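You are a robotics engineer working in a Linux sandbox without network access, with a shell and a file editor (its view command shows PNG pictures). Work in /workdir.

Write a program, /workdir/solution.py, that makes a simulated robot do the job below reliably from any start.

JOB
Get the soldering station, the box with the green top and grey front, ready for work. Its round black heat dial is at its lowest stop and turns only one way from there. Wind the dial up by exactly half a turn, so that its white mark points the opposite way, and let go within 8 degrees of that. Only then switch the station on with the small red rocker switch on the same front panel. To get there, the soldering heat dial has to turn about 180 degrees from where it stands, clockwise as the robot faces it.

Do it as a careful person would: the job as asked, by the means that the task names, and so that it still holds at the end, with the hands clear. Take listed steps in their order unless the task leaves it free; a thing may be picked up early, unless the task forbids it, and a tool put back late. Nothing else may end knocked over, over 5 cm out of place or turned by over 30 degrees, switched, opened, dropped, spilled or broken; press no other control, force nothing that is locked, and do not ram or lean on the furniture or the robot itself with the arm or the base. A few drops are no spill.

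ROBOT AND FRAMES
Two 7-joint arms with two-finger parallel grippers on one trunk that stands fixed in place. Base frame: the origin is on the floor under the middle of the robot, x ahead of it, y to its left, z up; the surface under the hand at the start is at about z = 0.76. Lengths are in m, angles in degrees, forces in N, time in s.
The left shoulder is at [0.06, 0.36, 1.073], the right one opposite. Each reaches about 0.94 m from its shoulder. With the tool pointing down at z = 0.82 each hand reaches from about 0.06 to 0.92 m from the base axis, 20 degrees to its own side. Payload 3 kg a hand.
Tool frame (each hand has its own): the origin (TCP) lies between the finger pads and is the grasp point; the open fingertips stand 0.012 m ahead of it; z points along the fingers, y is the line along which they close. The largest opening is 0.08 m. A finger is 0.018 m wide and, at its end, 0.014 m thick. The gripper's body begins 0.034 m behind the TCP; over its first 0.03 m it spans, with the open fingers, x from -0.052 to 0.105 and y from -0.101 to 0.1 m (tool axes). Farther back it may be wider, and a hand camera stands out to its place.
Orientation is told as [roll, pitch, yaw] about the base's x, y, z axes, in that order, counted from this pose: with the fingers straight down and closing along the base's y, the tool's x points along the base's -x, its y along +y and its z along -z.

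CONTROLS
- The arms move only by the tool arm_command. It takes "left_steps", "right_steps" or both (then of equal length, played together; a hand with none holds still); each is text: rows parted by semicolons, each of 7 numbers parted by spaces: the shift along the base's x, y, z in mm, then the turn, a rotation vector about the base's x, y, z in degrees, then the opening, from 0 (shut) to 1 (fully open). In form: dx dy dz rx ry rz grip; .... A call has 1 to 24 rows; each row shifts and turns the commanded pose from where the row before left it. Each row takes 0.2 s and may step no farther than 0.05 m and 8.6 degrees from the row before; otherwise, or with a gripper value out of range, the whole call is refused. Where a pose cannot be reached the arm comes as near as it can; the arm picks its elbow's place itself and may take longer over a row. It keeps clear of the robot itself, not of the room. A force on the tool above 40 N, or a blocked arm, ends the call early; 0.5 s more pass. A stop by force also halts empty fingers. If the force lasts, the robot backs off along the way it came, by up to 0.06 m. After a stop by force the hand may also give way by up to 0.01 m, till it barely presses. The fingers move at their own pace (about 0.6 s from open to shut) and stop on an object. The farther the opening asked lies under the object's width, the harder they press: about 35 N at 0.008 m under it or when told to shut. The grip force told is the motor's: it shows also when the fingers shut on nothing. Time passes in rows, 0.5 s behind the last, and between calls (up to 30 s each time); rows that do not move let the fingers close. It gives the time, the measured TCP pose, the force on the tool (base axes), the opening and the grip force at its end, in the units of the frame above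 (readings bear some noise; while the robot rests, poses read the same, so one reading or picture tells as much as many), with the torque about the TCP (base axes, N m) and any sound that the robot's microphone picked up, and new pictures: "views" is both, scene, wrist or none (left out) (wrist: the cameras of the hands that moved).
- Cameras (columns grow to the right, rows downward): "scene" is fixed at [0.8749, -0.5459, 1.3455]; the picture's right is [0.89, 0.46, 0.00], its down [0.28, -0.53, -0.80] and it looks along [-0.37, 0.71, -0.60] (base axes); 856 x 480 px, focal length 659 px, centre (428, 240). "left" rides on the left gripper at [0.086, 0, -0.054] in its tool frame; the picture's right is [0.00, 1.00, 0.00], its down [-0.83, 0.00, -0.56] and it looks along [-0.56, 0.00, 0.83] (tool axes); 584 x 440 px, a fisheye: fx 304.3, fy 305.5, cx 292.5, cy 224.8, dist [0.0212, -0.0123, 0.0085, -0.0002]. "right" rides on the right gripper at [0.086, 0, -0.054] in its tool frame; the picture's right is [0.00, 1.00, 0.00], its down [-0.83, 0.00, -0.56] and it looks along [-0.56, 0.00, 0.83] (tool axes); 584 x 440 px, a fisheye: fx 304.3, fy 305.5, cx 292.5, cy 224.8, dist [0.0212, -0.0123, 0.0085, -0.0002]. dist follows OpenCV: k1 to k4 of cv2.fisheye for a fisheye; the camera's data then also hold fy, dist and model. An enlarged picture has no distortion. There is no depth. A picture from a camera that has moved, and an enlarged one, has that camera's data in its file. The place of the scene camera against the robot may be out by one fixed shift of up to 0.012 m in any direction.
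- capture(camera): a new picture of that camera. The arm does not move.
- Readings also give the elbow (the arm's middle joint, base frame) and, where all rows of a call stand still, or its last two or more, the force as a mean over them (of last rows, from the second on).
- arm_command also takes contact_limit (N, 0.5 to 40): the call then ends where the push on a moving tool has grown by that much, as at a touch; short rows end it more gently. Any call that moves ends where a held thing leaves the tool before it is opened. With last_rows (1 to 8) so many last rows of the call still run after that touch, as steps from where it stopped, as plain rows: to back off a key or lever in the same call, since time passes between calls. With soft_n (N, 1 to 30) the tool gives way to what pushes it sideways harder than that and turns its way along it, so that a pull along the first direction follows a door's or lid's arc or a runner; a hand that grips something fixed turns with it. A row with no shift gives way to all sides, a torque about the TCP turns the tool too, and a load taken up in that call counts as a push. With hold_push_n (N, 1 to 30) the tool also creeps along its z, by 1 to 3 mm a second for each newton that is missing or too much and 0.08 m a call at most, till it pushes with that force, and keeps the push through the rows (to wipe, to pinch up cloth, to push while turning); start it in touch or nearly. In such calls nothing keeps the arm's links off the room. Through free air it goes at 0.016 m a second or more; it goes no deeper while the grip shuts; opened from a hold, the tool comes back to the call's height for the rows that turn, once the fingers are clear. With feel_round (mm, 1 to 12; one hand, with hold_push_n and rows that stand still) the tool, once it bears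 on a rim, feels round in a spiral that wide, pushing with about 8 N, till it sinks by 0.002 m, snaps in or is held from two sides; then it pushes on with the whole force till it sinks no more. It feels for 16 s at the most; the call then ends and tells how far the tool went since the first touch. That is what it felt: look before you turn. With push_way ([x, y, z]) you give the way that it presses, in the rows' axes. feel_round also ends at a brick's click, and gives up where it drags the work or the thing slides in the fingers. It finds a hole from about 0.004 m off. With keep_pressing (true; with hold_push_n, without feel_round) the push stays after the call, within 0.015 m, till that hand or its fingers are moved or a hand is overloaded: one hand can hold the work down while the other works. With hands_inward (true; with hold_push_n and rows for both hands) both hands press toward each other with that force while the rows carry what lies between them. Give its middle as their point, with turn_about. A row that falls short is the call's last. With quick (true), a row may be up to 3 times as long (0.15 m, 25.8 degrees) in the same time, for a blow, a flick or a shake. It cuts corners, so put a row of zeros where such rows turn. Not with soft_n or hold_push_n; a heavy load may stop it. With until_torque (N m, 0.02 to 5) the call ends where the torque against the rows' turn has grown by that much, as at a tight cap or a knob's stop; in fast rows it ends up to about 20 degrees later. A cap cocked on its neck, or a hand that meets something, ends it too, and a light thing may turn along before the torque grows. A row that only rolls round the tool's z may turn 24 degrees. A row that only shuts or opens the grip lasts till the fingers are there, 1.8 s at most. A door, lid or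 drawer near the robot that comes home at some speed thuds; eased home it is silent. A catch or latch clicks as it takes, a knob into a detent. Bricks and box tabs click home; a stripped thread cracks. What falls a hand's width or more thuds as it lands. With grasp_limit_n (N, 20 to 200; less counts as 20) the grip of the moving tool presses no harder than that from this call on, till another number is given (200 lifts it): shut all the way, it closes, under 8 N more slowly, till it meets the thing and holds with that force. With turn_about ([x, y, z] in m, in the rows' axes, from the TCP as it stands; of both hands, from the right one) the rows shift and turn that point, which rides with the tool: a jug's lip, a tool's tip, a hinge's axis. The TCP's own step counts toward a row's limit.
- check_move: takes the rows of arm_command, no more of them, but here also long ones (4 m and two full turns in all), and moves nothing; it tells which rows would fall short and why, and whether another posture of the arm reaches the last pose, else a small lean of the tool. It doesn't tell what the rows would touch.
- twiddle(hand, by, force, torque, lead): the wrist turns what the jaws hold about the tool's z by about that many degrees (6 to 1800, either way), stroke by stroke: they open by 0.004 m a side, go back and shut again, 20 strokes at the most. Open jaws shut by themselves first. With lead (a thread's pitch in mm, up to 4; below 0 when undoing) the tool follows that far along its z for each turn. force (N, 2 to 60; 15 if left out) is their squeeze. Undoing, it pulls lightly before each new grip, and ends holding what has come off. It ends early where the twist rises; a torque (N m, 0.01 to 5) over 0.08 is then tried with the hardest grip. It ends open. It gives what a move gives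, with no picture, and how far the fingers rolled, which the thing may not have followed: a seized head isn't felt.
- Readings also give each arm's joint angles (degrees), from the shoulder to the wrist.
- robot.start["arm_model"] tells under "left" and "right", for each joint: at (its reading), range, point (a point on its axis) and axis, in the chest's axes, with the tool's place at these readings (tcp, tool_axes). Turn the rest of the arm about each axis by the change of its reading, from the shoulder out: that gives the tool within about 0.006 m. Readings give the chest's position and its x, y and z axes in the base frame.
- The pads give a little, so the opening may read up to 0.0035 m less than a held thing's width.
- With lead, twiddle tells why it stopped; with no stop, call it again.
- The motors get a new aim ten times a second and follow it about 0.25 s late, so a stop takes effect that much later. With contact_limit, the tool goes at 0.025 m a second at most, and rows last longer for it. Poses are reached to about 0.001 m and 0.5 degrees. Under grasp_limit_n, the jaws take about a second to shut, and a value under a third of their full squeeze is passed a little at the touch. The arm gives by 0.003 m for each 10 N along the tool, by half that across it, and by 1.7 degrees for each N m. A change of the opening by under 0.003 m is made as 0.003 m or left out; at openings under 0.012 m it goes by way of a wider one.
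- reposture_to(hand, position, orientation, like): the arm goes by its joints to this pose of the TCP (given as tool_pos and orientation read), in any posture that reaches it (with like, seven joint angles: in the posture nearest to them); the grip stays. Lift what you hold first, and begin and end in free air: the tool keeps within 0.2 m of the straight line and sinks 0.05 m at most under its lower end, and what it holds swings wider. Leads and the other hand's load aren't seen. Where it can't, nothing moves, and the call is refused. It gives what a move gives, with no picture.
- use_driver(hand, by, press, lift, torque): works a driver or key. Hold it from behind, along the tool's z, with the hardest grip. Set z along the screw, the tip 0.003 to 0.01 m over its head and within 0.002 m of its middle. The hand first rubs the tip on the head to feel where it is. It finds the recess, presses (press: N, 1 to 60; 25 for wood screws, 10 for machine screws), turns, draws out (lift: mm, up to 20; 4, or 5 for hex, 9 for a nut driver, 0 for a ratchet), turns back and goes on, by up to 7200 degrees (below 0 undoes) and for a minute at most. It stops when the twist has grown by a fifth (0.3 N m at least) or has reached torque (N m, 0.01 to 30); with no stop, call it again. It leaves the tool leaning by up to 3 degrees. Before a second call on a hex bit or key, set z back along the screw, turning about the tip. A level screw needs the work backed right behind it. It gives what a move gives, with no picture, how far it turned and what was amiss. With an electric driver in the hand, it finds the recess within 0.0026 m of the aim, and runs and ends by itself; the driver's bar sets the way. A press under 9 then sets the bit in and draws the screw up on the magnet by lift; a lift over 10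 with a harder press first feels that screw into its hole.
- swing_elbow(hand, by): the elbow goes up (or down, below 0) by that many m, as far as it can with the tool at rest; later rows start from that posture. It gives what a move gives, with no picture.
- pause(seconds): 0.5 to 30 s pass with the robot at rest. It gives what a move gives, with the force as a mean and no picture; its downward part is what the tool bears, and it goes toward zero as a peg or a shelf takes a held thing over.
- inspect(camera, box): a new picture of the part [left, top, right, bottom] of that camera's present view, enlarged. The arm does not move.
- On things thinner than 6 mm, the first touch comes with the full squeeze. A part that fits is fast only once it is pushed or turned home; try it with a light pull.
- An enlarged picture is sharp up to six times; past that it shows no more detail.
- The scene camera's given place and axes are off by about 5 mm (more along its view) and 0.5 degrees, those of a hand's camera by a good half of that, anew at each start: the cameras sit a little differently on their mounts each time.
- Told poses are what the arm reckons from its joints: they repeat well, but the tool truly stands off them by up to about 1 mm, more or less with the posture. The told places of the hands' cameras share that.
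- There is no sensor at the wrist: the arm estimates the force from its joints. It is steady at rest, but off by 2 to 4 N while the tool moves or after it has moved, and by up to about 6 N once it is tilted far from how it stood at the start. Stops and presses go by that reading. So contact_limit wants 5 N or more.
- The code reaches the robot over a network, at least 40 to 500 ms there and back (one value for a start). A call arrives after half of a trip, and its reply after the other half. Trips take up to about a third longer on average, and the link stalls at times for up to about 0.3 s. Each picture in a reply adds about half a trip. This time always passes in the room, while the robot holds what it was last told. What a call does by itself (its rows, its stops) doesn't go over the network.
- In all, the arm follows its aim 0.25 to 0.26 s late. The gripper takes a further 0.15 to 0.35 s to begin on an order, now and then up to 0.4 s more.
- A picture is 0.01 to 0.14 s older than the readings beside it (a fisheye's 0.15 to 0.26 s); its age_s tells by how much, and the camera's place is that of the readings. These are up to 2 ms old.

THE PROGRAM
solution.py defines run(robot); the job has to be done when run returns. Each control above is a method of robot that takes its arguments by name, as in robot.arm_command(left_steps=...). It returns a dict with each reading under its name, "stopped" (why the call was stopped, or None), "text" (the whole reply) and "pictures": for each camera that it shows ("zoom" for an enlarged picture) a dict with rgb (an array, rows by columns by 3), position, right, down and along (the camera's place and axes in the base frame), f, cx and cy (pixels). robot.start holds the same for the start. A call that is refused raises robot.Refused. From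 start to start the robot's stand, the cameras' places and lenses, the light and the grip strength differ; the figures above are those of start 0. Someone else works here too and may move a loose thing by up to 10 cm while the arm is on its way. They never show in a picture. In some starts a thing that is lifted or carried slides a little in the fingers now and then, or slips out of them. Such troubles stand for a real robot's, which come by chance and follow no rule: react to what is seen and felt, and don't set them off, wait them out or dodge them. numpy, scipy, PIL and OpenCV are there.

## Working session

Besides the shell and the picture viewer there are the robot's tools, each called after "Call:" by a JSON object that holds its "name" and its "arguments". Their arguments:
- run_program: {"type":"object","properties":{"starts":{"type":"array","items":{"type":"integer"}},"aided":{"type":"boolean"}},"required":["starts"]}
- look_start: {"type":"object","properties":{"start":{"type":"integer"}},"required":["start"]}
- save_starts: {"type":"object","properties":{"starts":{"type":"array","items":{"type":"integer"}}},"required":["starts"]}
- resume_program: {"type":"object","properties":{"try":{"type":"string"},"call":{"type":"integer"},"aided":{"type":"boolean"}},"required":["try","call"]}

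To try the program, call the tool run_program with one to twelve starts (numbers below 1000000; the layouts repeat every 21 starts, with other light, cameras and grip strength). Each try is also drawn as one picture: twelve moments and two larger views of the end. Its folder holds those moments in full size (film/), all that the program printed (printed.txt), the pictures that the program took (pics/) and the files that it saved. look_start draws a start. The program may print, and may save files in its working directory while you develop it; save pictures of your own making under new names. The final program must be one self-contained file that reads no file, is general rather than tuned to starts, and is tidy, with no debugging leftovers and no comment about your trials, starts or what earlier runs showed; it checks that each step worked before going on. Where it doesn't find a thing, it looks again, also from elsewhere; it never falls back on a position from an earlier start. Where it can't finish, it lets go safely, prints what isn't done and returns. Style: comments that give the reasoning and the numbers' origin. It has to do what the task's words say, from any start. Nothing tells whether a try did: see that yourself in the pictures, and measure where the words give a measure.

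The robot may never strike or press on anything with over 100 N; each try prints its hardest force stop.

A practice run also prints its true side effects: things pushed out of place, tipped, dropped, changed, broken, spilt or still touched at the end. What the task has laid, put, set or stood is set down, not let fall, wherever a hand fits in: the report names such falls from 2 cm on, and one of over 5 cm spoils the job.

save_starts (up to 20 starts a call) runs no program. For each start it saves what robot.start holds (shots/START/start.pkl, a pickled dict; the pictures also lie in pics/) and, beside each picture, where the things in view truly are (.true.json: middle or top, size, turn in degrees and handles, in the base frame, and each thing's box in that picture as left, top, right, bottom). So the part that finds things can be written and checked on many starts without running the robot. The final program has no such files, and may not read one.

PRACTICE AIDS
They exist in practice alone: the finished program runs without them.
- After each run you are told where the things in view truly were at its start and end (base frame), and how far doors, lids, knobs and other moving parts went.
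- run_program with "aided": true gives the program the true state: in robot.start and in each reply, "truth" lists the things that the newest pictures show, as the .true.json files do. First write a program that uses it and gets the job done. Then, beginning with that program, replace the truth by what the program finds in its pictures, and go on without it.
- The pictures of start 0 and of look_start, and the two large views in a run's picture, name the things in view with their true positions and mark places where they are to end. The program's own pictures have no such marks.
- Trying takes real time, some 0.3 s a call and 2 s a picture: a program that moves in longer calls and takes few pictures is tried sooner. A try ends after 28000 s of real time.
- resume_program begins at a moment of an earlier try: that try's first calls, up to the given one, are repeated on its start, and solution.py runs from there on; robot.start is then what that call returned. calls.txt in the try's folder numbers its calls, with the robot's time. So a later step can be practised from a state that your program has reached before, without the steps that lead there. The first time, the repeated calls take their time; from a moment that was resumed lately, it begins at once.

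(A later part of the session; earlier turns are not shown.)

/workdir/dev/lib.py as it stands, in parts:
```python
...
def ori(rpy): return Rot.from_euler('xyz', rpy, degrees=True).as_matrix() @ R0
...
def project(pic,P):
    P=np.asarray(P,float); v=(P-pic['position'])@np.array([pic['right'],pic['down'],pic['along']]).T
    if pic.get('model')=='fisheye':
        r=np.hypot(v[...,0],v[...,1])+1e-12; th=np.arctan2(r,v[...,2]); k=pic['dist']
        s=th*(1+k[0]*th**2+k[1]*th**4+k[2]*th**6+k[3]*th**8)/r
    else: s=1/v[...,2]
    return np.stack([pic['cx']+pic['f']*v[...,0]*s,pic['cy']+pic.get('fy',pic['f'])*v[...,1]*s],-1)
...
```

Call:
{"name": "run_program", "arguments": {"starts": [1,2,8,16,3,37,15,20], "aided": true}}

```text
start 1: the program ran to its end; ended at 131 s after 102 calls; force stops 0; side effects: none; picture: runs/009_start1/film.png
truly, at the start (base frame, m): soldering heat dial middle [0.794, 0.058, 0.793], turned to 0.0 degrees (shut 0.0, open 270.0); soldering station switch middle [0.795, -0.003, 0.786], turned to -24.0 degrees (shut -24.0, open 24.0); soldering iron middle [0.634, -0.1, 0.794], turned 180.0 degrees; soldering iron stand middle [0.642, -0.116, 0.781], turned 180.0 degrees; solder reel middle [0.67, -0.23, 0.774], turned -90.0 degrees; cell tester middle [0.615, 0.22, 0.786], turned -90.0 degrees; cell test button middle [0.58, 0.191, 0.784], slid to -0.0 (shut 0.0, open 0.002); spray bottle trigger middle [0.832, -0.231, 0.985], turned to -0.0 degrees (shut 0.0, open 20.0); finished repairs tray middle [0.59, -0.36, 0.774], turned -90.0 degrees; spray bottle middle [0.82, -0.265, 0.895], turned -110.0 degrees; length of solder wire middle [0.671, -0.002, 0.76], turned -80.0 degrees; white charging case lid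 middle [0.774, 0.266, 0.863], turned to -0.0 degrees (shut 0.0, open 105.0); precision screwdriver middle [0.546, 0.369, 0.764], turned 76.0 degrees; charging circuit board middle [0.61, 0.035, 0.762], turned -82.0 degrees; metal spudger middle [0.572, 0.364, 0.762], turned -102.0 degrees; cleaning brush middle [0.51, 0.381, 0.767], turned -88.0 degrees
truly, at the end (base frame, m): soldering heat dial middle [0.794, 0.058, 0.793], turned to 176.7 degrees (shut 0.0, open 270.0); soldering station switch middle [0.795, -0.003, 0.795], turned to 24.0 degrees (shut -24.0, open 24.0); alcohol dispenser middle [0.695, 0.1, 0.799], turned -90.0 degrees; length of solder wire middle [0.671, -0.002, 0.76], turned -80.0 degrees; soldering iron middle [0.634, -0.1, 0.794], turned 180.0 degrees; charging circuit board middle [0.61, 0.035, 0.762], turned -82.0 degrees; charging circuit board middle [0.545, 0.045, 0.762], turned -104.0 degrees; soldering iron stand middle [0.642, -0.116, 0.781], turned 180.0 degrees; cell test button middle [0.58, 0.191, 0.784], slid to -0.0 (shut 0.0, open 0.002); soldering station middle [0.87, 0.03, 0.805], turned -90.0 degrees; silicone ear tip middle [0.53, 0.14, 0.763], turned -98.0 degrees; cell tester middle [0.615, 0.22, 0.786], turned -90.0 degrees; cleaning brush middle [0.51, 0.381, 0.767], turned -88.0 degrees; precision screwdriver middle [0.546, 0.369, 0.764], turned 76.0 degrees; white charging case lid middle [0.774, 0.266, 0.863], turned to -0.0 degrees (shut 0.0, open 105.0); metal spudger middle [0.572, 0.364, 0.762], turned -102.0 degrees
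truly, parts that move: soldering heat dial turns from 0 (shut) to 270 (open) degrees: 0 at the start, 0 to 177 on the way, 176.7 at the end; soldering station switch turns from -24 (shut) to 24 (open) degrees: -24 at the start, -24 to 24 on the way, 24 at the end; cell test button slides from 0 (shut) to 2 (open) mm: -0 at the start, -0 to -0 on the way, -0 at the end; spray bottle trigger turns from 0 (shut) to 20 (open) degrees: -0 at the start, -0 to -0 on the way, -0 at the end; white charging case lid turns from 0 (shut) to 105 (open) degrees: -0 at the start, -0 to -0 on the way, -0 at the end
STOP stopped in row 9 (right hand): the force on the tool changed by as much as was asked; the commanded pose now lies on the row's line, as far along as the tool got
h -0.6 | 8.0>34.2 | 8.0>71.6 | 8.0>109.0 | 8.0>143.4 | 7.5>176.9 | 0.6>177.0 | 0.6>176.4 | 0.7>177.0 | 0.6>176.7
w 0.0064 [8.1, 65.4, 26.8, 70.2, -58.6, 33.6, -119.2]

start 2: the program ran to its end; ended at 121 s after 88 calls; force stops 0; side effects: none; picture: runs/009_start2/film.png
truly, at the start (base frame, m): soldering heat dial middle [0.844, 0.008, 0.793], turned to 0.0 degrees (shut 0.0, open 270.0); soldering station switch middle [0.845, -0.053, 0.786], turned to -24.0 degrees (shut -24.0, open 24.0); cleaning brush middle [0.56, 0.331, 0.767], turned -88.0 degrees; precision screwdriver middle [0.596, 0.319, 0.764], turned 76.0 degrees; cell test button middle [0.63, 0.141, 0.784], slid to -0.0 (shut 0.0, open 0.002); cell tester middle [0.665, 0.17, 0.786], turned -90.0 degrees; metal spudger middle [0.622, 0.314, 0.762], turned -102.0 degrees; silicone ear tip middle [0.58, 0.09, 0.763], turned -98.0 degrees; cleaning cloth middle [0.719, 0.304, 0.772], its own corners [[0.683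, 0.37, 0.763], [0.678, 0.364, 0.769], [0.661, 0.359, 0.772], [0.683, 0.37, 0.78]], 28% lying open; white earbud middle [0.682, 0.386, 0.767], turned 162.0 degrees; charging circuit board middle [0.595, -0.005, 0.762], turned -104.0 degrees; white charging case lid middle [0.824, 0.216, 0.863], turned to -0.0 degrees (shut 0.0, open 105.0); soldering iron stand middle [0.692, -0.166, 0.781], turned 180.0 degrees; alcohol dispenser middle [0.745, 0.05, 0.799], turned -90.0 degrees; finished repairs tray middle [0.64, -0.41, 0.774], turned -90.0 degrees; pliers handle middle [0.665, 0.456, 0.765], turned to -0.0 degrees (shut 0.0, open 25.0)
truly, at the end (base frame, m): soldering heat dial middle [0.844, 0.008, 0.793], turned to 178.1 degrees (shut 0.0, open 270.0); soldering station switch middle [0.845, -0.053, 0.795], turned to 24.0 degrees (shut -24.0, open 24.0); alcohol dispenser middle [0.745, 0.05, 0.799], turned -90.0 degrees; length of solder wire middle [0.721, -0.052, 0.76], turned -80.0 degrees; soldering iron middle [0.684, -0.15, 0.794], turned 180.0 degrees; charging circuit board middle [0.66, -0.015, 0.762], turned -82.0 degrees; charging circuit board middle [0.595, -0.005, 0.762], turned -104.0 degrees; soldering iron stand middle [0.692, -0.166, 0.781], turned 180.0 degrees; cell test button middle [0.63, 0.141, 0.784], slid to -0.0 (shut 0.0, open 0.002); soldering station middle [0.92, -0.02, 0.805], turned -90.0 degrees; silicone ear tip middle [0.58, 0.09, 0.763], turned -98.0 degrees; cell tester middle [0.665, 0.17, 0.786], turned -90.0 degrees; cleaning brush middle [0.56, 0.331, 0.767], turned -88.0 degrees; white charging case lid middle [0.824, 0.216, 0.863], turned to -0.0 degrees (shut 0.0, open 105.0); solder reel middle [0.72, -0.28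, 0.774], turned -90.0 degrees; spray bottle trigger middle [0.882, -0.281, 0.985], turned to -0.0 degrees (shut 0.0, open 20.0)
truly, parts that move: soldering heat dial turns from 0 (shut) to 270 (open) degrees: 0 at the start, 0 to 178.1 on the way, 178.1 at the end; soldering station switch turns from -24 (shut) to 24 (open) degrees: -24 at the start, -24 to 24 on the way, 24 at the end; cell test button slides from 0 (shut) to 2 (open) mm: -0 at the start, -0 to -0 on the way, -0 at the end; white charging case lid turns from 0 (shut) to 105 (open) degrees: -0 at the start, -0 to -0 on the way, -0 at the end; pliers handle turns from 0 (shut) to 25 (open) degrees: -0 at the start, -0 to -0 on the way, -0 at the end; spray bottle trigger turns from 0 (shut) to 20 (open) degrees: -0 at the start, -0 to -0 on the way, -0 at the end
STOP stopped in row 9 (right hand): the force on the tool changed by as much as was asked; the commanded pose now lies on the row's line, as far along as the tool got
h -0.3 | 8.0>34.9 | 8.0>70.9 | 8.0>108.5 | 8.0>144.5 | 7.3>177.2 | 0.6>177.8 | 0.5>178.1
w 0.0065 [1.8, 73.0, 34.6, 59.8, -61.0, 38.2, -128.7]

start 8: the program ran to its end; ended at 101 s after 102 calls; force stops 0; side effects: none; picture: runs/009_start8/film.png
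truly, at the start (base frame, m): soldering heat dial middle [0.794, -0.042, 0.793], turned to 0.0 degrees (shut 0.0, open 270.0); soldering station switch middle [0.795, -0.103, 0.786], turned to -24.0 degrees (shut -24.0, open 24.0); solder reel middle [0.67, -0.33, 0.774], turned -90.0 degrees; spray bottle trigger middle [0.832, -0.331, 0.985], turned to -0.0 degrees (shut 0.0, open 20.0); cell tester middle [0.615, 0.12, 0.786], turned -90.0 degrees; soldering iron middle [0.634, -0.2, 0.794], turned 180.0 degrees; cell test button middle [0.58, 0.091, 0.784], slid to -0.0 (shut 0.0, open 0.002); white charging case lid middle [0.774, 0.166, 0.863], turned to -0.0 degrees (shut 0.0, open 105.0); soldering iron stand middle [0.642, -0.216, 0.781], turned 180.0 degrees; spray bottle middle [0.82, -0.365, 0.895], turned -110.0 degrees; precision screwdriver middle [0.546, 0.269, 0.764], turned 76.0 degrees; metal spudger middle [0.572, 0.264, 0.762], turned -102.0 degrees; earbud charging case middle [0.797, 0.172, 0.863], turned 104.0 degrees; cleaning cloth middle [0.669, 0.254, 0.772], its own corners [[0.633, 0.32, 0.763], [0.628, 0.314, 0.769], [0.611, 0.309, 0.772], [0.633, 0.32, 0.78]], 28% lying open; finished repairs tray middle [0.59, -0.46, 0.774], turned -90.0 degrees; cleaning brush middle [0.51, 0.281, 0.767], turned -88.0 degrees
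truly, at the end (base frame, m): soldering heat dial middle [0.794, -0.042, 0.793], turned to 178.2 degrees (shut 0.0, open 270.0); soldering station switch middle [0.795, -0.103, 0.795], turned to 23.8 degrees (shut -24.0, open 24.0); alcohol dispenser middle [0.695, 0.0, 0.799], turned -90.0 degrees; length of solder wire middle [0.671, -0.102, 0.76], turned -80.0 degrees; soldering iron middle [0.634, -0.2, 0.794], turned 180.0 degrees; charging circuit board middle [0.61, -0.065, 0.762], turned -82.0 degrees; charging circuit board middle [0.545, -0.055, 0.762], turned -104.0 degrees; soldering iron stand middle [0.642, -0.216, 0.781], turned 180.0 degrees; cell test button middle [0.58, 0.091, 0.784], slid to -0.0 (shut 0.0, open 0.002); soldering station middle [0.87, -0.07, 0.805], turned -90.0 degrees; silicone ear tip middle [0.53, 0.04, 0.763], turned -98.0 degrees; cell tester middle [0.615, 0.12, 0.786], turned -90.0 degrees; white charging case lid middle [0.774, 0.166, 0.863], turned to -0.0 degrees (shut 0.0, open 105.0); cleaning brush middle [0.51, 0.281, 0.767], turned -88.0 degrees; solder reel middle [0.67, -0.33, 0.774], turned -90.0 degrees; spray bottle trigger middle [0.832, -0.331, 0.985], turned to -0.0 degrees (shut 0.0, open 20.0)
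truly, parts that move: soldering heat dial turns from 0 (shut) to 270 (open) degrees: 0 at the start, 0 to 178.2 on the way, 178.2 at the end; soldering station switch turns from -24 (shut) to 24 (open) degrees: -24 at the start, -24 to 23.8 on the way, 23.8 at the end; spray bottle trigger turns from 0 (shut) to 20 (open) degrees: -0 at the start, -0 to -0 on the way, -0 at the end; cell test button slides from 0 (shut) to 2 (open) mm: -0 at the start, -0 to -0 on the way, -0 at the end; white charging case lid turns from 0 (shut) to 105 (open) degrees: -0 at the start, -0 to -0 on the way, -0 at the end; pliers handle turns from 0 (shut) to 25 (open) degrees: -0 at the start, -0 to -0 on the way, -0 at the end
STOP stopped in row 9 (right hand): the force on the tool changed by as much as was asked; the commanded pose now lies on the row's line, as far along as the tool got
h -0.1 | 8.0>34.0 | 8.0>71.5 | 8.0>105.2 | 8.0>140.0 | 8.0>176.9 | 0.6>176.7 | 0.7>173.3 | 1.4>173.9 | 1.3>178.2
w 0.0062 [-3.4, 59.1, 27.3, 83.5, -62.9, 26.7, -120.1]

start 16: the program ran to its end; ended at 105 s after 102 calls; force stops 0; side effects: none; picture: runs/009_start16/film.png
truly, at the start (base frame, m): soldering heat dial middle [0.894, -0.042, 0.793], turned to 0.0 degrees (shut 0.0, open 270.0); soldering station switch middle [0.895, -0.103, 0.786], turned to -24.0 degrees (shut -24.0, open 24.0); cleaning brush middle [0.61, 0.281, 0.767], turned -88.0 degrees; precision screwdriver middle [0.646, 0.269, 0.764], turned 76.0 degrees; metal spudger middle [0.672, 0.265, 0.762], turned -102.0 degrees; cell test button middle [0.68, 0.091, 0.784], slid to -0.0 (shut 0.0, open 0.002); cell tester middle [0.715, 0.12, 0.786], turned -90.0 degrees; soldering iron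 stand middle [0.742, -0.216, 0.781], turned -180.0 degrees; silicone ear tip middle [0.63, 0.04, 0.763], turned -98.0 degrees; soldering iron middle [0.734, -0.2, 0.794], turned -180.0 degrees; cleaning cloth middle [0.769, 0.254, 0.772], its own corners [[0.733, 0.32, 0.763], [0.728, 0.314, 0.769], [0.711, 0.309, 0.772], [0.733, 0.32, 0.78]], 28% lying open; white earbud middle [0.732, 0.336, 0.767], turned 162.0 degrees; solder reel middle [0.77, -0.33, 0.774], turned -90.0 degrees; finished repairs tray middle [0.69, -0.46, 0.774], turned -90.0 degrees; silicone ear tip middle [0.726, 0.351, 0.765], turned 162.0 degrees; pliers handle middle [0.715, 0.406, 0.765], turned to -0.0 degrees (shut 0.0, open 25.0)
truly, at the end (base frame, m): soldering heat dial middle [0.894, -0.042, 0.793], turned to 172.4 degrees (shut 0.0, open 270.0); soldering station switch middle [0.895, -0.103, 0.795], turned to 24.0 degrees (shut -24.0, open 24.0); alcohol dispenser middle [0.795, 0.0, 0.799], turned -90.0 degrees; length of solder wire middle [0.771, -0.101, 0.76], turned -80.0 degrees; soldering iron middle [0.734, -0.2, 0.794], turned -180.0 degrees; charging circuit board middle [0.71, -0.065, 0.762], turned -82.0 degrees; charging circuit board middle [0.645, -0.055, 0.762], turned -104.0 degrees; soldering iron stand middle [0.742, -0.216, 0.781], turned -180.0 degrees; cell test button middle [0.68, 0.091, 0.784], slid to -0.0 (shut 0.0, open 0.002); soldering station middle [0.97, -0.07, 0.805], turned -90.0 degrees; silicone ear tip middle [0.63, 0.04, 0.763], turned -98.0 degrees; cell tester middle [0.715, 0.12, 0.786], turned -90.0 degrees; white charging case lid middle [0.874, 0.166, 0.863], turned to -0.0 degrees (shut 0.0, open 105.0); solder reel middle [0.77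, -0.33, 0.774], turned -90.0 degrees; spray bottle trigger middle [0.933, -0.331, 0.985], turned to -0.0 degrees (shut 0.0, open 20.0); earbud charging case middle [0.897, 0.172, 0.863], turned 104.0 degrees
truly, parts that move: soldering heat dial turns from 0 (shut) to 270 (open) degrees: 0 at the start, 0 to 177.3 on the way, 172.4 at the end; soldering station switch turns from -24 (shut) to 24 (open) degrees: -24 at the start, -24 to 24 on the way, 24 at the end; cell test button slides from 0 (shut) to 2 (open) mm: -0 at the start, -0 to -0 on the way, -0 at the end; pliers handle turns from 0 (shut) to 25 (open) degrees: -0 at the start, -0 to -0 on the way, -0 at the end; blue charging case lid turns from 0 (shut) to 105 (open) degrees: -0 at the start, -0 to -0 on the way, -0 at the end; white charging case lid turns from 0 (shut) to 105 (open) degrees: -0 at the start, -0 to -0 on the way, -0 at the end; spray bottle trigger turns from 0 (shut) to 20 (open) degrees: -0 at the start, -0 to -0 on the way, -0 at the end
MOVED earbud charging case [0.638, 0.544, 0.774] [0.897, 0.172, 0.863]
STOP stopped in row 9 (right hand): the force on the tool changed by as much as was asked; the commanded pose now lies on the row's line, as far along as the tool got
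h -1.1 | 8.0>36.6 | 8.0>75.7 | 8.0>108.9 | 8.0>144.2 | 7.4>177.3 | 0.6>175.9 | 0.8>175.2 | 1.0>177.0 | 0.6>172.4
w 0.0066 [3.8, 81.0, 32.9, 42.4, -51.2, 41.2, -143.8]

start 3: the program ran to its end; ended at 93 s after 81 calls; force stops 0; side effects: none; picture: runs/009_start3/film.png
truly, at the start (base frame, m): soldering heat dial middle [0.794, 0.008, 0.793], turned to 0.0 degrees (shut 0.0, open 270.0); soldering station switch middle [0.795, -0.053, 0.786], turned to -24.0 degrees (shut -24.0, open 24.0); cell tester middle [0.615, 0.17, 0.786], turned -90.0 degrees; cell test button middle [0.58, 0.141, 0.784], slid to -0.0 (shut 0.0, open 0.002); white charging case lid middle [0.774, 0.216, 0.863], turned to -0.0 degrees (shut 0.0, open 105.0); soldering iron stand middle [0.642, -0.166, 0.781], turned -180.0 degrees; precision screwdriver middle [0.546, 0.319, 0.764], turned 76.0 degrees; metal spudger middle [0.572, 0.315, 0.762], turned -102.0 degrees; finished repairs tray middle [0.59, -0.41, 0.774], turned -90.0 degrees; solder reel middle [0.67, -0.28, 0.774], turned -90.0 degrees; earbud charging case middle [0.797, 0.222, 0.863], turned 104.0 degrees; cleaning cloth middle [0.669, 0.304, 0.772], its own corners [[0.633, 0.37, 0.763], [0.628, 0.364, 0.769], [0.611, 0.359, 0.772], [0.633, 0.37, 0.78]], 28% lying open; cleaning brush middle [0.51, 0.331, 0.767], turned -88.0 degrees; soldering iron middle [0.634, -0.15, 0.794], turned -180.0 degrees; white earbud middle [0.632, 0.386, 0.767], turned 162.0 degrees; silicone ear tip middle [0.53, 0.09, 0.763], turned -98.0 degrees
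truly, at the end (base frame, m): soldering heat dial middle [0.794, 0.009, 0.793], turned to 179.5 degrees (shut 0.0, open 270.0); soldering station switch middle [0.795, -0.052, 0.795], turned to 24.0 degrees (shut -24.0, open 24.0); alcohol dispenser middle [0.695, 0.05, 0.799], turned -90.0 degrees; length of solder wire middle [0.671, -0.051, 0.76], turned -80.0 degrees; soldering iron middle [0.634, -0.15, 0.794], turned -180.0 degrees; charging circuit board middle [0.61, -0.015, 0.762], turned -82.0 degrees; charging circuit board middle [0.545, -0.005, 0.762], turned -104.0 degrees; soldering iron stand middle [0.642, -0.166, 0.781], turned -180.0 degrees; cell test button middle [0.58, 0.141, 0.784], slid to -0.0 (shut 0.0, open 0.002); soldering station middle [0.87, -0.02, 0.805], turned -90.0 degrees; silicone ear tip middle [0.53, 0.09, 0.763], turned -98.0 degrees; cell tester middle [0.615, 0.17, 0.786], turned -90.0 degrees; cleaning brush middle [0.51, 0.331, 0.767], turned -88.0 degrees; white charging case lid middle [0.774, 0.216, 0.863], turned to -0.0 degrees (shut 0.0, open 105.0); precision screwdriver middle [0.546, 0.319, 0.764], turned 76.0 degrees; metal spudger middle [0.572, 0.315, 0.762], turned -102.0 degrees
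truly, parts that move: soldering heat dial turns from 0 (shut) to 270 (open) degrees: 0 at the start, 0 to 179.5 on the way, 179.5 at the end; soldering station switch turns from -24 (shut) to 24 (open) degrees: -24 at the start, -24 to 24 on the way, 24 at the end; cell test button slides from 0 (shut) to 2 (open) mm: -0 at the start, -0 to -0 on the way, -0 at the end; white charging case lid turns from 0 (shut) to 105 (open) degrees: -0 at the start, -0 to -0 on the way, -0 at the end; pliers handle turns from 0 (shut) to 25 (open) degrees: -0 at the start, -0 to -0 on the way, -0 at the end; spray bottle trigger turns from 0 (shut) to 20 (open) degrees: -0 at the start, -0 to -0 on the way, -0 at the end
STOP stopped in row 9 (right hand): the force on the tool changed by as much as was asked; the commanded pose now lies on the row's line, as far along as the tool got
h -0.9 | 8.0>37.4 | 8.0>73.0 | 8.0>109.1 | 8.0>145.2 | 7.2>177.8 | 0.5>179.5
w 0.0066 [-0.7, 63.4, 31.7, 77.1, -65.8, 32.5, -117.8]

start 37: the program ran to its end; ended at 107 s after 102 calls; force stops 0; side effects: none; picture: runs/009_start37/film.png
truly, at the start (base frame, m): soldering heat dial middle [0.894, -0.042, 0.793], turned to 0.0 degrees (shut 0.0, open 270.0); soldering station switch middle [0.895, -0.103, 0.786], turned to -24.0 degrees (shut -24.0, open 24.0); cleaning brush middle [0.61, 0.281, 0.767], turned -88.0 degrees; precision screwdriver middle [0.646, 0.269, 0.764], turned 76.0 degrees; metal spudger middle [0.672, 0.264, 0.762], turned -102.0 degrees; cell test button middle [0.68, 0.091, 0.784], slid to -0.0 (shut 0.0, open 0.002); cell tester middle [0.715, 0.12, 0.786], turned -90.0 degrees; silicone ear tip middle [0.63, 0.04, 0.763], turned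 -98.0 degrees; cleaning cloth middle [0.769, 0.254, 0.772], its own corners [[0.733, 0.319, 0.763], [0.728, 0.314, 0.769], [0.711, 0.309, 0.772], [0.733, 0.32, 0.78]], 28% lying open; white earbud middle [0.732, 0.336, 0.767], turned 162.0 degrees; white charging case lid middle [0.874, 0.166, 0.863], turned to -0.0 degrees (shut 0.0, open 105.0); pliers handle middle [0.715, 0.406, 0.765], turned to -0.0 degrees (shut 0.0, open 25.0); earbud charging case middle [0.897, 0.172, 0.863], turned 104.0 degrees; precision screwdriver middle [0.757, 0.375, 0.764], turned -171.0 degrees; nipper pliers middle [0.757, 0.408, 0.768], turned -101.0 degrees; charging circuit board middle [0.645, -0.055, 0.762], turned -104.0 degrees
truly, at the end (base frame, m): soldering heat dial middle [0.894, -0.042, 0.793], turned to 173.2 degrees (shut 0.0, open 270.0); soldering station switch middle [0.895, -0.103, 0.795], turned to 24.0 degrees (shut -24.0, open 24.0); alcohol dispenser middle [0.795, 0.0, 0.799], turned -90.0 degrees; length of solder wire middle [0.771, -0.102, 0.76], turned -80.0 degrees; soldering iron middle [0.734, -0.2, 0.794], turned 180.0 degrees; charging circuit board middle [0.71, -0.065, 0.762], turned -82.0 degrees; charging circuit board middle [0.645, -0.055, 0.762], turned -104.0 degrees; soldering iron stand middle [0.742, -0.216, 0.781], turned 180.0 degrees; cell test button middle [0.68, 0.091, 0.784], slid to -0.0 (shut 0.0, open 0.002); soldering station middle [0.97, -0.07, 0.805], turned -90.0 degrees; silicone ear tip middle [0.63, 0.04, 0.763], turned -98.0 degrees; cell tester middle [0.715, 0.12, 0.786], turned -90.0 degrees; white charging case lid middle [0.874, 0.166, 0.863], turned to -0.0 degrees (shut 0.0, open 105.0); solder reel middle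 [0.77, -0.33, 0.774], turned -90.0 degrees; spray bottle trigger middle [0.932, -0.331, 0.985], turned to -0.0 degrees (shut 0.0, open 20.0); earbud charging case middle [0.897, 0.172, 0.863], turned 104.0 degrees
truly, parts that move: soldering heat dial turns from 0 (shut) to 270 (open) degrees: 0 at the start, 0 to 176.6 on the way, 173.2 at the end; soldering station switch turns from -24 (shut) to 24 (open) degrees: -24 at the start, -24 to 24 on the way, 24 at the end; cell test button slides from 0 (shut) to 2 (open) mm: -0 at the start, -0 to -0 on the way, -0 at the end; white charging case lid turns from 0 (shut) to 105 (open) degrees: -0 at the start, -0 to -0 on the way, -0 at the end; pliers handle turns from 0 (shut) to 25 (open) degrees: -0 at the start, -0 to -0 on the way, -0 at the end; blue charging case lid turns from 0 (shut) to 105 (open) degrees: -0 at the start, -0 to -0 on the way, -0 at the end; tweezer leaf turns from 0 (shut) to 3 (open) degrees: 3 at the start, 3 to 3 on the way, 3 at the end; spray bottle trigger turns from 0 (shut) to 20 (open) degrees: -0 at the start, -0 to -0 on the way, -0 at the end
MOVED precision screwdriver [0.646, 0.269, 0.764] [0.757, 0.375, 0.764]
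MOVED precision screwdriver [0.757, 0.375, 0.764] [0.646, 0.269, 0.764]
MOVED earbud charging case [0.897, 0.172, 0.863] [0.638, 0.544, 0.774]
MOVED earbud charging case [0.638, 0.544, 0.774] [0.897, 0.172, 0.863]
STOP stopped in row 9 (right hand): the force on the tool changed by as much as was asked; the commanded pose now lies on the row's line, as far along as the tool got
h -0.5 | 8.0>32.2 | 8.0>66.7 | 8.0>102.9 | 8.0>132.2 | 8.0>165.1 | 3.1>176.6 | 0.7>173.3 | 1.4>174.6 | 1.1>173.2
w 0.0064 [2.6, 82.3, 37.1, 41.5, -56.0, 42.8, -142.8]

start 15: the program ran to its end; ended at 81 s after 74 calls; force stops 0; side effects: none; picture: runs/009_start15/film.png
truly, at the start (base frame, m): soldering heat dial middle [0.794, 0.058, 0.793], turned to 0.0 degrees (shut 0.0, open 270.0); soldering station switch middle [0.795, -0.003, 0.786], turned to -24.0 degrees (shut -24.0, open 24.0); cell tester middle [0.615, 0.22, 0.786], turned -90.0 degrees; cell test button middle [0.58, 0.191, 0.784], slid to -0.0 (shut 0.0, open 0.002); white charging case lid middle [0.774, 0.266, 0.863], turned to -0.0 degrees (shut 0.0, open 105.0); precision screwdriver middle [0.546, 0.369, 0.764], turned 76.0 degrees; cleaning cloth middle [0.669, 0.354, 0.772], its own corners [[0.633, 0.42, 0.763], [0.628, 0.414, 0.769], [0.611, 0.409, 0.772], [0.633, 0.42, 0.78]], 28% lying open; earbud charging case middle [0.797, 0.272, 0.863], turned 104.0 degrees; metal spudger middle [0.572, 0.364, 0.762], turned -102.0 degrees; cleaning brush middle [0.51, 0.381, 0.767], turned -88.0 degrees; silicone ear tip middle [0.53, 0.14, 0.763], turned -98.0 degrees; white earbud middle [0.632, 0.436, 0.767], turned 162.0 degrees; alcohol dispenser middle [0.695, 0.1, 0.799], turned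 -90.0 degrees; silicone ear tip middle [0.626, 0.451, 0.765], turned 162.0 degrees; precision screwdriver middle [0.657, 0.475, 0.764], turned -171.0 degrees; charging circuit board middle [0.545, 0.045, 0.762], turned -104.0 degrees
truly, at the end (base frame, m): soldering heat dial middle [0.794, 0.058, 0.793], turned to 180.2 degrees (shut 0.0, open 270.0); soldering station switch middle [0.795, -0.003, 0.795], turned to 24.0 degrees (shut -24.0, open 24.0); alcohol dispenser middle [0.695, 0.1, 0.799], turned -90.0 degrees; length of solder wire middle [0.671, -0.002, 0.76], turned -80.0 degrees; soldering iron middle [0.634, -0.1, 0.794], turned 180.0 degrees; charging circuit board middle [0.61, 0.035, 0.762], turned -82.0 degrees; charging circuit board middle [0.545, 0.045, 0.762], turned -104.0 degrees; soldering iron stand middle [0.642, -0.116, 0.781], turned 180.0 degrees; cell test button middle [0.58, 0.191, 0.784], slid to -0.0 (shut 0.0, open 0.002); soldering station middle [0.87, 0.03, 0.805], turned -90.0 degrees; silicone ear tip middle [0.53, 0.14, 0.763], turned -98.0 degrees; cell tester middle [0.615, 0.22, 0.786], turned -90.0 degrees; cleaning brush middle [0.51, 0.381, 0.767], turned -88.0 degrees; precision screwdriver middle [0.546, 0.369, 0.764], turned 76.0 degrees; white charging case lid middle [0.774, 0.266, 0.863], turned to -0.0 degrees (shut 0.0, open 105.0); metal spudger middle [0.572, 0.364, 0.762], turned -102.0 degrees
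truly, parts that move: soldering heat dial turns from 0 (shut) to 270 (open) degrees: 0 at the start, 0 to 180.2 on the way, 180.2 at the end; soldering station switch turns from -24 (shut) to 24 (open) degrees: -24 at the start, -24 to 24 on the way, 24 at the end; cell test button slides from 0 (shut) to 2 (open) mm: -0 at the start, -0 to -0 on the way, -0 at the end; white charging case lid turns from 0 (shut) to 105 (open) degrees: -0 at the start, -0 to -0 on the way, -0 at the end; pliers handle turns from 0 (shut) to 25 (open) degrees: -0 at the start, -0 to -0 on the way, -0 at the end; spray bottle trigger turns from 0 (shut) to 20 (open) degrees: -0 at the start, -0 to -0 on the way, -0 at the end
MOVED precision screwdriver [0.546, 0.369, 0.764] [0.657, 0.475, 0.764]
MOVED precision screwdriver [0.657, 0.475, 0.764] [0.546, 0.369, 0.764]
STOP stopped in row 9 (right hand): the force on the tool changed by as much as was asked; the commanded pose now lies on the row's line, as far along as the tool got
h -0.3 | 8.0>34.9 | 8.0>70.5 | 8.0>109.7 | 8.0>142.5 | 7.7>180.2
w 0.0062 [4.8, 67.0, 32.3, 69.9, -64.6, 36.4, -117.7]

start 20: the program ran to its end; ended at 84 s after 81 calls; force stops 0; side effects: none; picture: runs/009_start20/film.png
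truly, at the start (base frame, m): soldering heat dial middle [0.844, 0.008, 0.793], turned to 0.0 degrees (shut 0.0, open 270.0); soldering station switch middle [0.845, -0.053, 0.786], turned to -24.0 degrees (shut -24.0, open 24.0); cell test button middle [0.63, 0.141, 0.784], slid to -0.0 (shut 0.0, open 0.002); cell tester middle [0.665, 0.17, 0.786], turned -90.0 degrees; precision screwdriver middle [0.596, 0.319, 0.764], turned 76.0 degrees; cleaning brush middle [0.56, 0.331, 0.767], turned -88.0 degrees; metal spudger middle [0.622, 0.314, 0.762], turned -102.0 degrees; silicone ear tip middle [0.58, 0.09, 0.763], turned -98.0 degrees; cleaning cloth middle [0.719, 0.304, 0.772], its own corners [[0.683, 0.37, 0.763], [0.678, 0.364, 0.769], [0.661, 0.359, 0.772], [0.683, 0.37, 0.78]], 28% lying open; white charging case lid middle [0.824, 0.216, 0.863], turned to -0.0 degrees (shut 0.0, open 105.0); white earbud middle [0.682, 0.386, 0.767], turned 162.0 degrees; silicone ear tip middle [0.676, 0.401, 0.765], turned 162.0 degrees; finished repairs tray middle [0.64, -0.41, 0.774], turned -90.0 degrees; earbud charging case middle [0.847, 0.222, 0.863], turned 104.0 degrees; alcohol dispenser middle [0.745, 0.05, 0.799], turned -90.0 degrees; charging circuit board middle [0.595, -0.005, 0.762], turned -104.0 degrees
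truly, at the end (base frame, m): soldering heat dial middle [0.844, 0.008, 0.793], turned to 178.7 degrees (shut 0.0, open 270.0); soldering station switch middle [0.845, -0.053, 0.795], turned to 24.0 degrees (shut -24.0, open 24.0); alcohol dispenser middle [0.745, 0.05, 0.799], turned -90.0 degrees; length of solder wire middle [0.721, -0.052, 0.76], turned -80.0 degrees; soldering iron middle [0.684, -0.15, 0.794], turned 180.0 degrees; charging circuit board middle [0.66, -0.015, 0.762], turned -82.0 degrees; charging circuit board middle [0.595, -0.005, 0.762], turned -104.0 degrees; soldering iron stand middle [0.692, -0.166, 0.781], turned 180.0 degrees; cell test button middle [0.63, 0.141, 0.784], slid to -0.0 (shut 0.0, open 0.002); soldering station middle [0.92, -0.02, 0.805], turned -90.0 degrees; silicone ear tip middle [0.58, 0.09, 0.763], turned -98.0 degrees; cell tester middle [0.665, 0.17, 0.786], turned -90.0 degrees; cleaning brush middle [0.56, 0.331, 0.767], turned -88.0 degrees; white charging case lid middle [0.824, 0.216, 0.863], turned to -0.0 degrees (shut 0.0, open 105.0); solder reel middle [0.72, -0.28, 0.774], turned -90.0 degrees; spray bottle trigger middle [0.882, -0.281, 0.985], turned to -0.0 degrees (shut 0.0, open 20.0)
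truly, parts that move: soldering heat dial turns from 0 (shut) to 270 (open) degrees: 0 at the start, 0 to 178.7 on the way, 178.7 at the end; soldering station switch turns from -24 (shut) to 24 (open) degrees: -24 at the start, -24 to 24 on the way, 24 at the end; cell test button slides from 0 (shut) to 2 (open) mm: -0 at the start, -0 to -0 on the way, -0 at the end; white charging case lid turns from 0 (shut) to 105 (open) degrees: -0 at the start, -0 to -0 on the way, -0 at the end; pliers handle turns from 0 (shut) to 25 (open) degrees: -0 at the start, -0 to -0 on the way, -0 at the end; spray bottle trigger turns from 0 (shut) to 20 (open) degrees: -0 at the start, -0 to -0 on the way, -0 at the end
STOP stopped in row 9 (right hand): the force on the tool changed by as much as was asked; the commanded pose now lies on the row's line, as far along as the tool got
h -0.5 | 8.0>36.1 | 8.0>72.3 | 8.0>108.6 | 8.0>142.4 | 7.7>173.2 | 1.4>178.7
w 0.0064 [2.9, 72.2, 32.1, 60.0, -58.6, 37.0, -129.2]
```

```bash
cd /workdir; cat > /tmp/v.py <<'EOF'
import sys; sys.path.insert(0,'/workdir/dev')
from lib import *
from PIL import Image
W=Image.new('RGB',(300*6+100,300*6))
for j,s in enumerate([1,2,8,16,37,15]):
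    P=pickle.load(open(f'runs/009_start{s}/e5.pkl','rb'))
    x=0
    for k in [0,2,3,4,5,-3]:
        im=Image.fromarray(P[k]['pic']['rgb']); im.thumbnail((400,300)); W.paste(im,(x,j*300)); x+=im.size[0]
W.save('/tmp/b.png')
EOF
python3 /tmp/v.py
```

```text
(no output)
```

View /tmp/b.png

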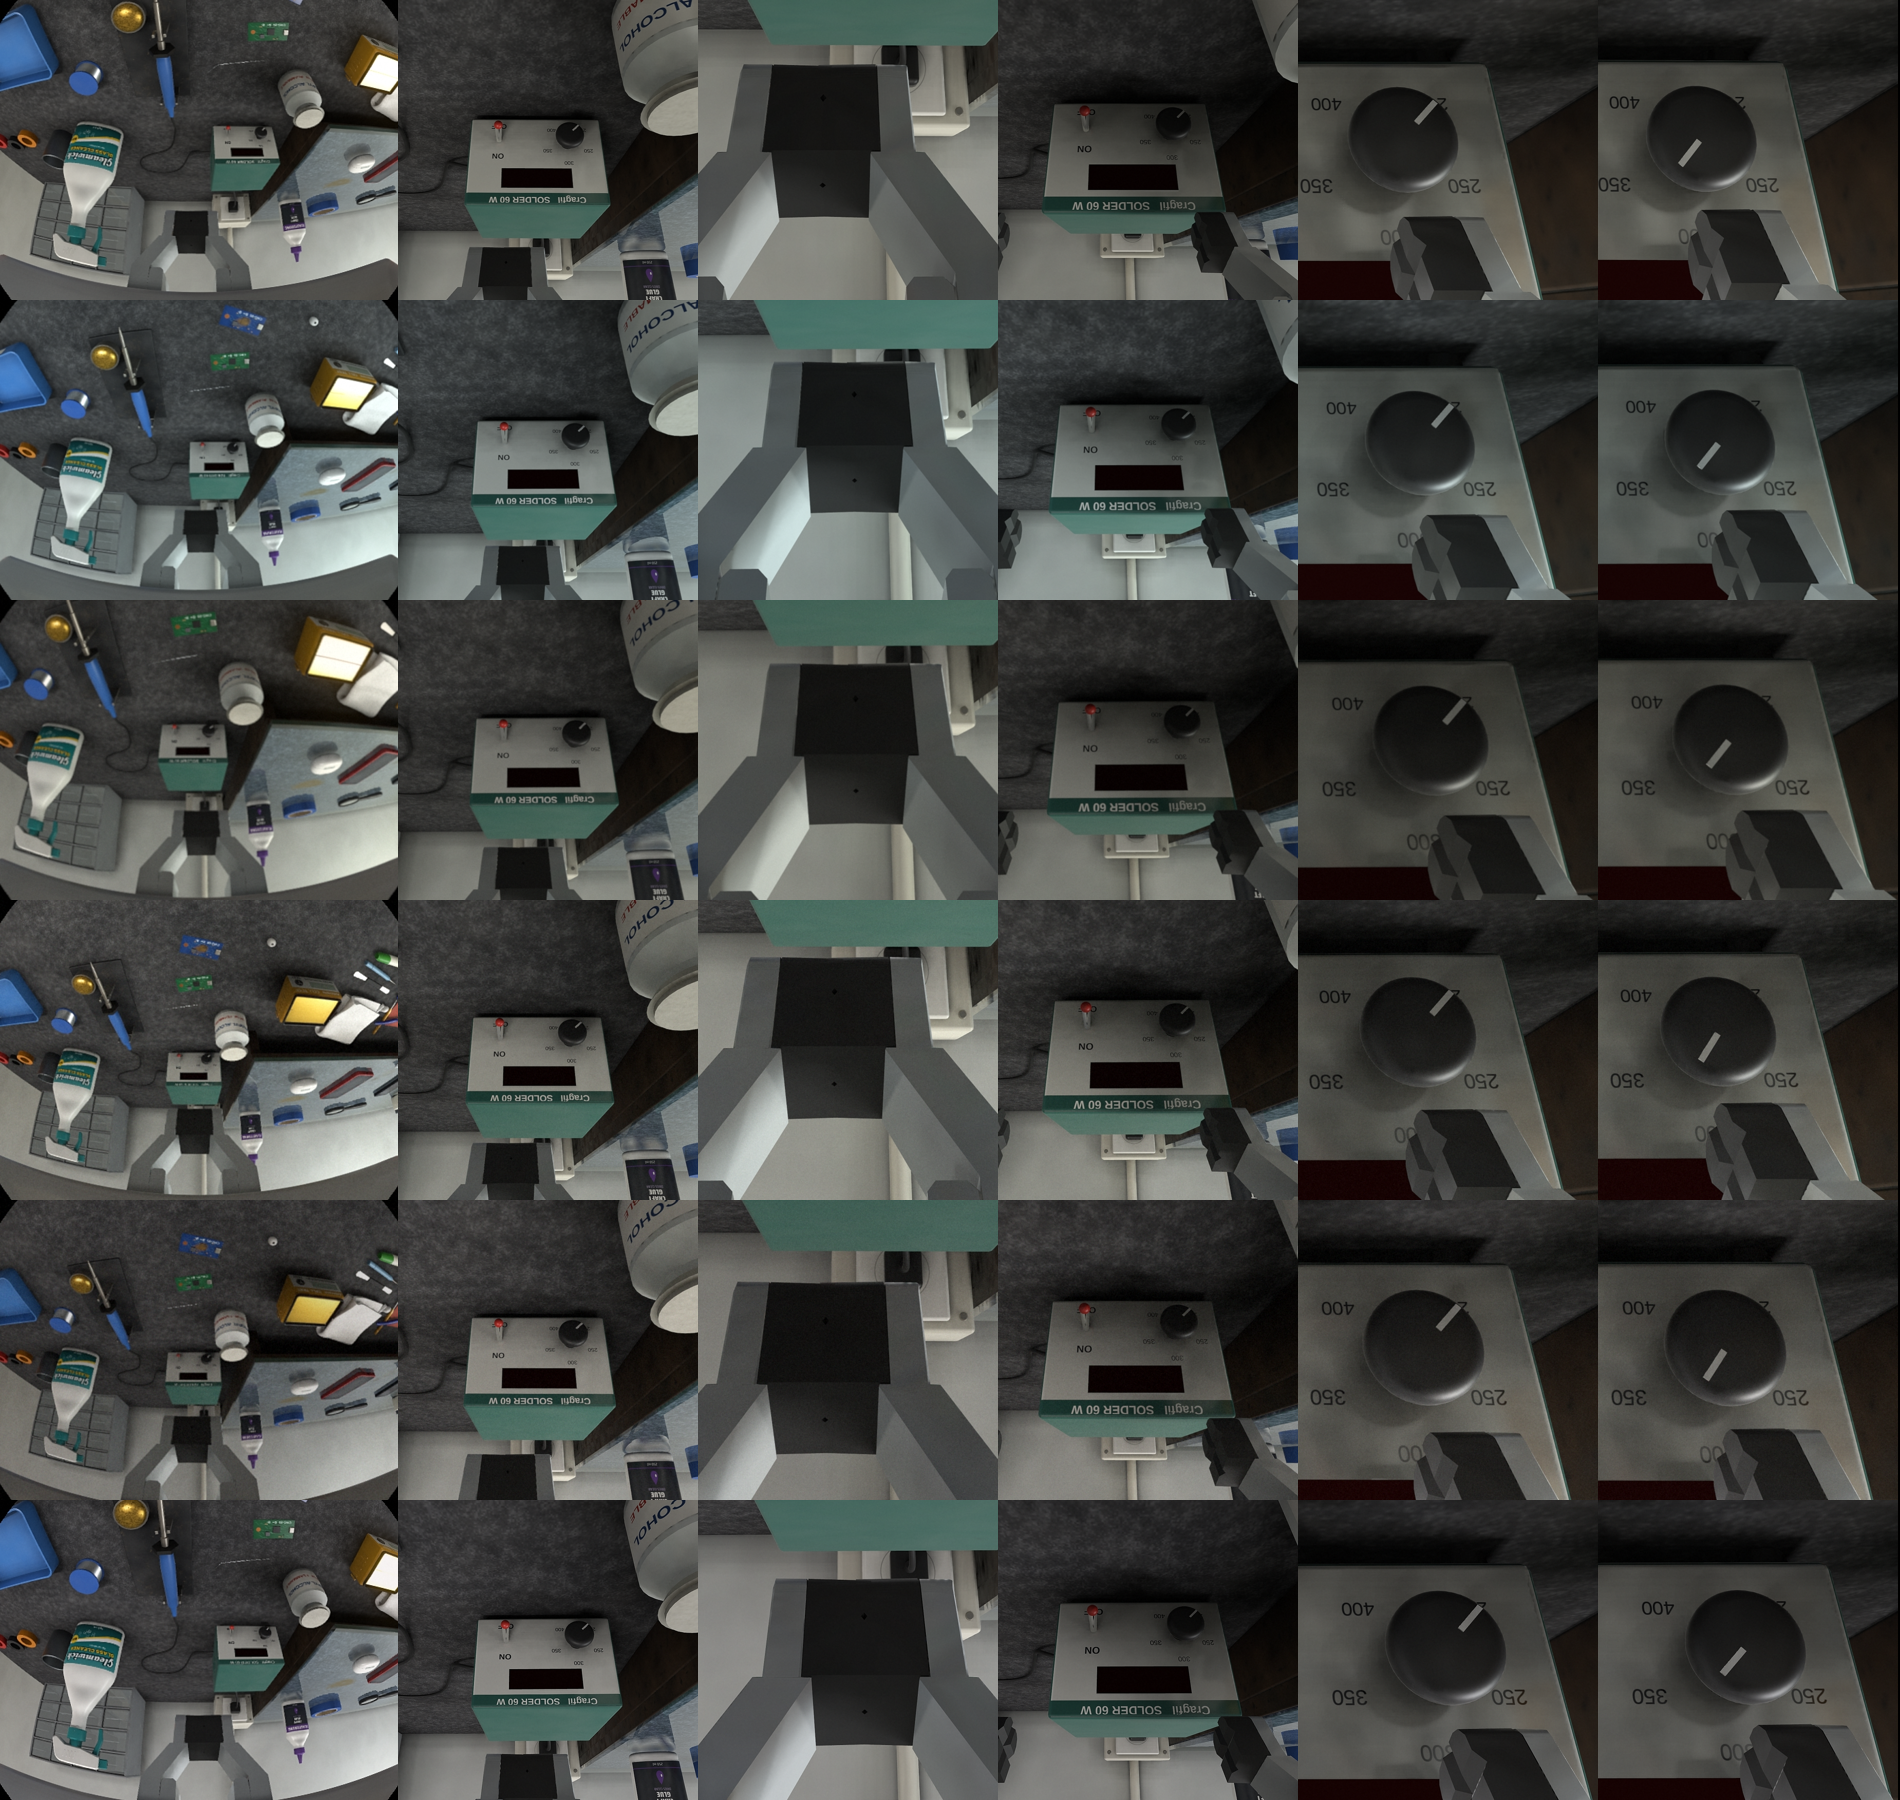

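```bash
cd /workdir; cat > /tmp/v.py <<'EOF'
import sys; sys.path.insert(0,'/workdir/dev')
from lib import *
from PIL import Image
np.set_printoptions(precision=4,suppress=True)
def rect(pic,O,U,V,us,vs):
    P=O+us[None,:,None]*U+vs[:,None,None]*V; q=project(pic,P).astype(np.float32)
    return cv2.remap(pic['rgb'],q[...,0],q[...,1],cv2.INTER_LINEAR)
W=Image.new('RGB',(1500,1100))
for j,s in enumerate([2,15]):
    P=pickle.load(open(f'runs/009_start{s}/e5.pkl','rb'))
    d=P[4]; O=np.array(d['dial']['pivot'])+[0,-0.028,-0.033]
    im=rect(d['pic'],O,np.array([0,-1,0]),np.array([0,0,1]),np.arange(-0.075,0.075,0.0002),np.arange(0.1,-0.01,-0.0002))
    im=(255*(im/255.)**0.5).astype(np.uint8); im[::50,::5]=(255,255,0); im[::5,25::50]=(255,255,0)
    W.paste(Image.fromarray(im),(j*750,0))
    d=P[3]; R=ori(d['ori']); print(R.T@(d['pic']['position']-d['pos']), R.T@d['pic']['along'],d['pic']['f'])
    im=rect(d['pic'],d['pos']+R[:,0]*0.009,R[:,1],R[:,2],np.arange(-0.0375,0.0375,0.0001),np.arange(0.02,-0.035,-0.0001))
    im=(255*(im/255.)**0.5).astype(np.uint8); im[::50,::5]=(255,255,0); im[::5,25::50]=(255,255,0)
    W.paste(Image.fromarray(im),(j*750,550))
W.save('/tmp/b.png')
EOF
python3 /tmp/v.py
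```

```text
[ 0.085   0.0005 -0.052 ] [-0.5623 -0.0014  0.8269] 1248.5
[ 0.0865  0.0002 -0.0539] [-0.5636  0.0003  0.8261] 1248.5
```

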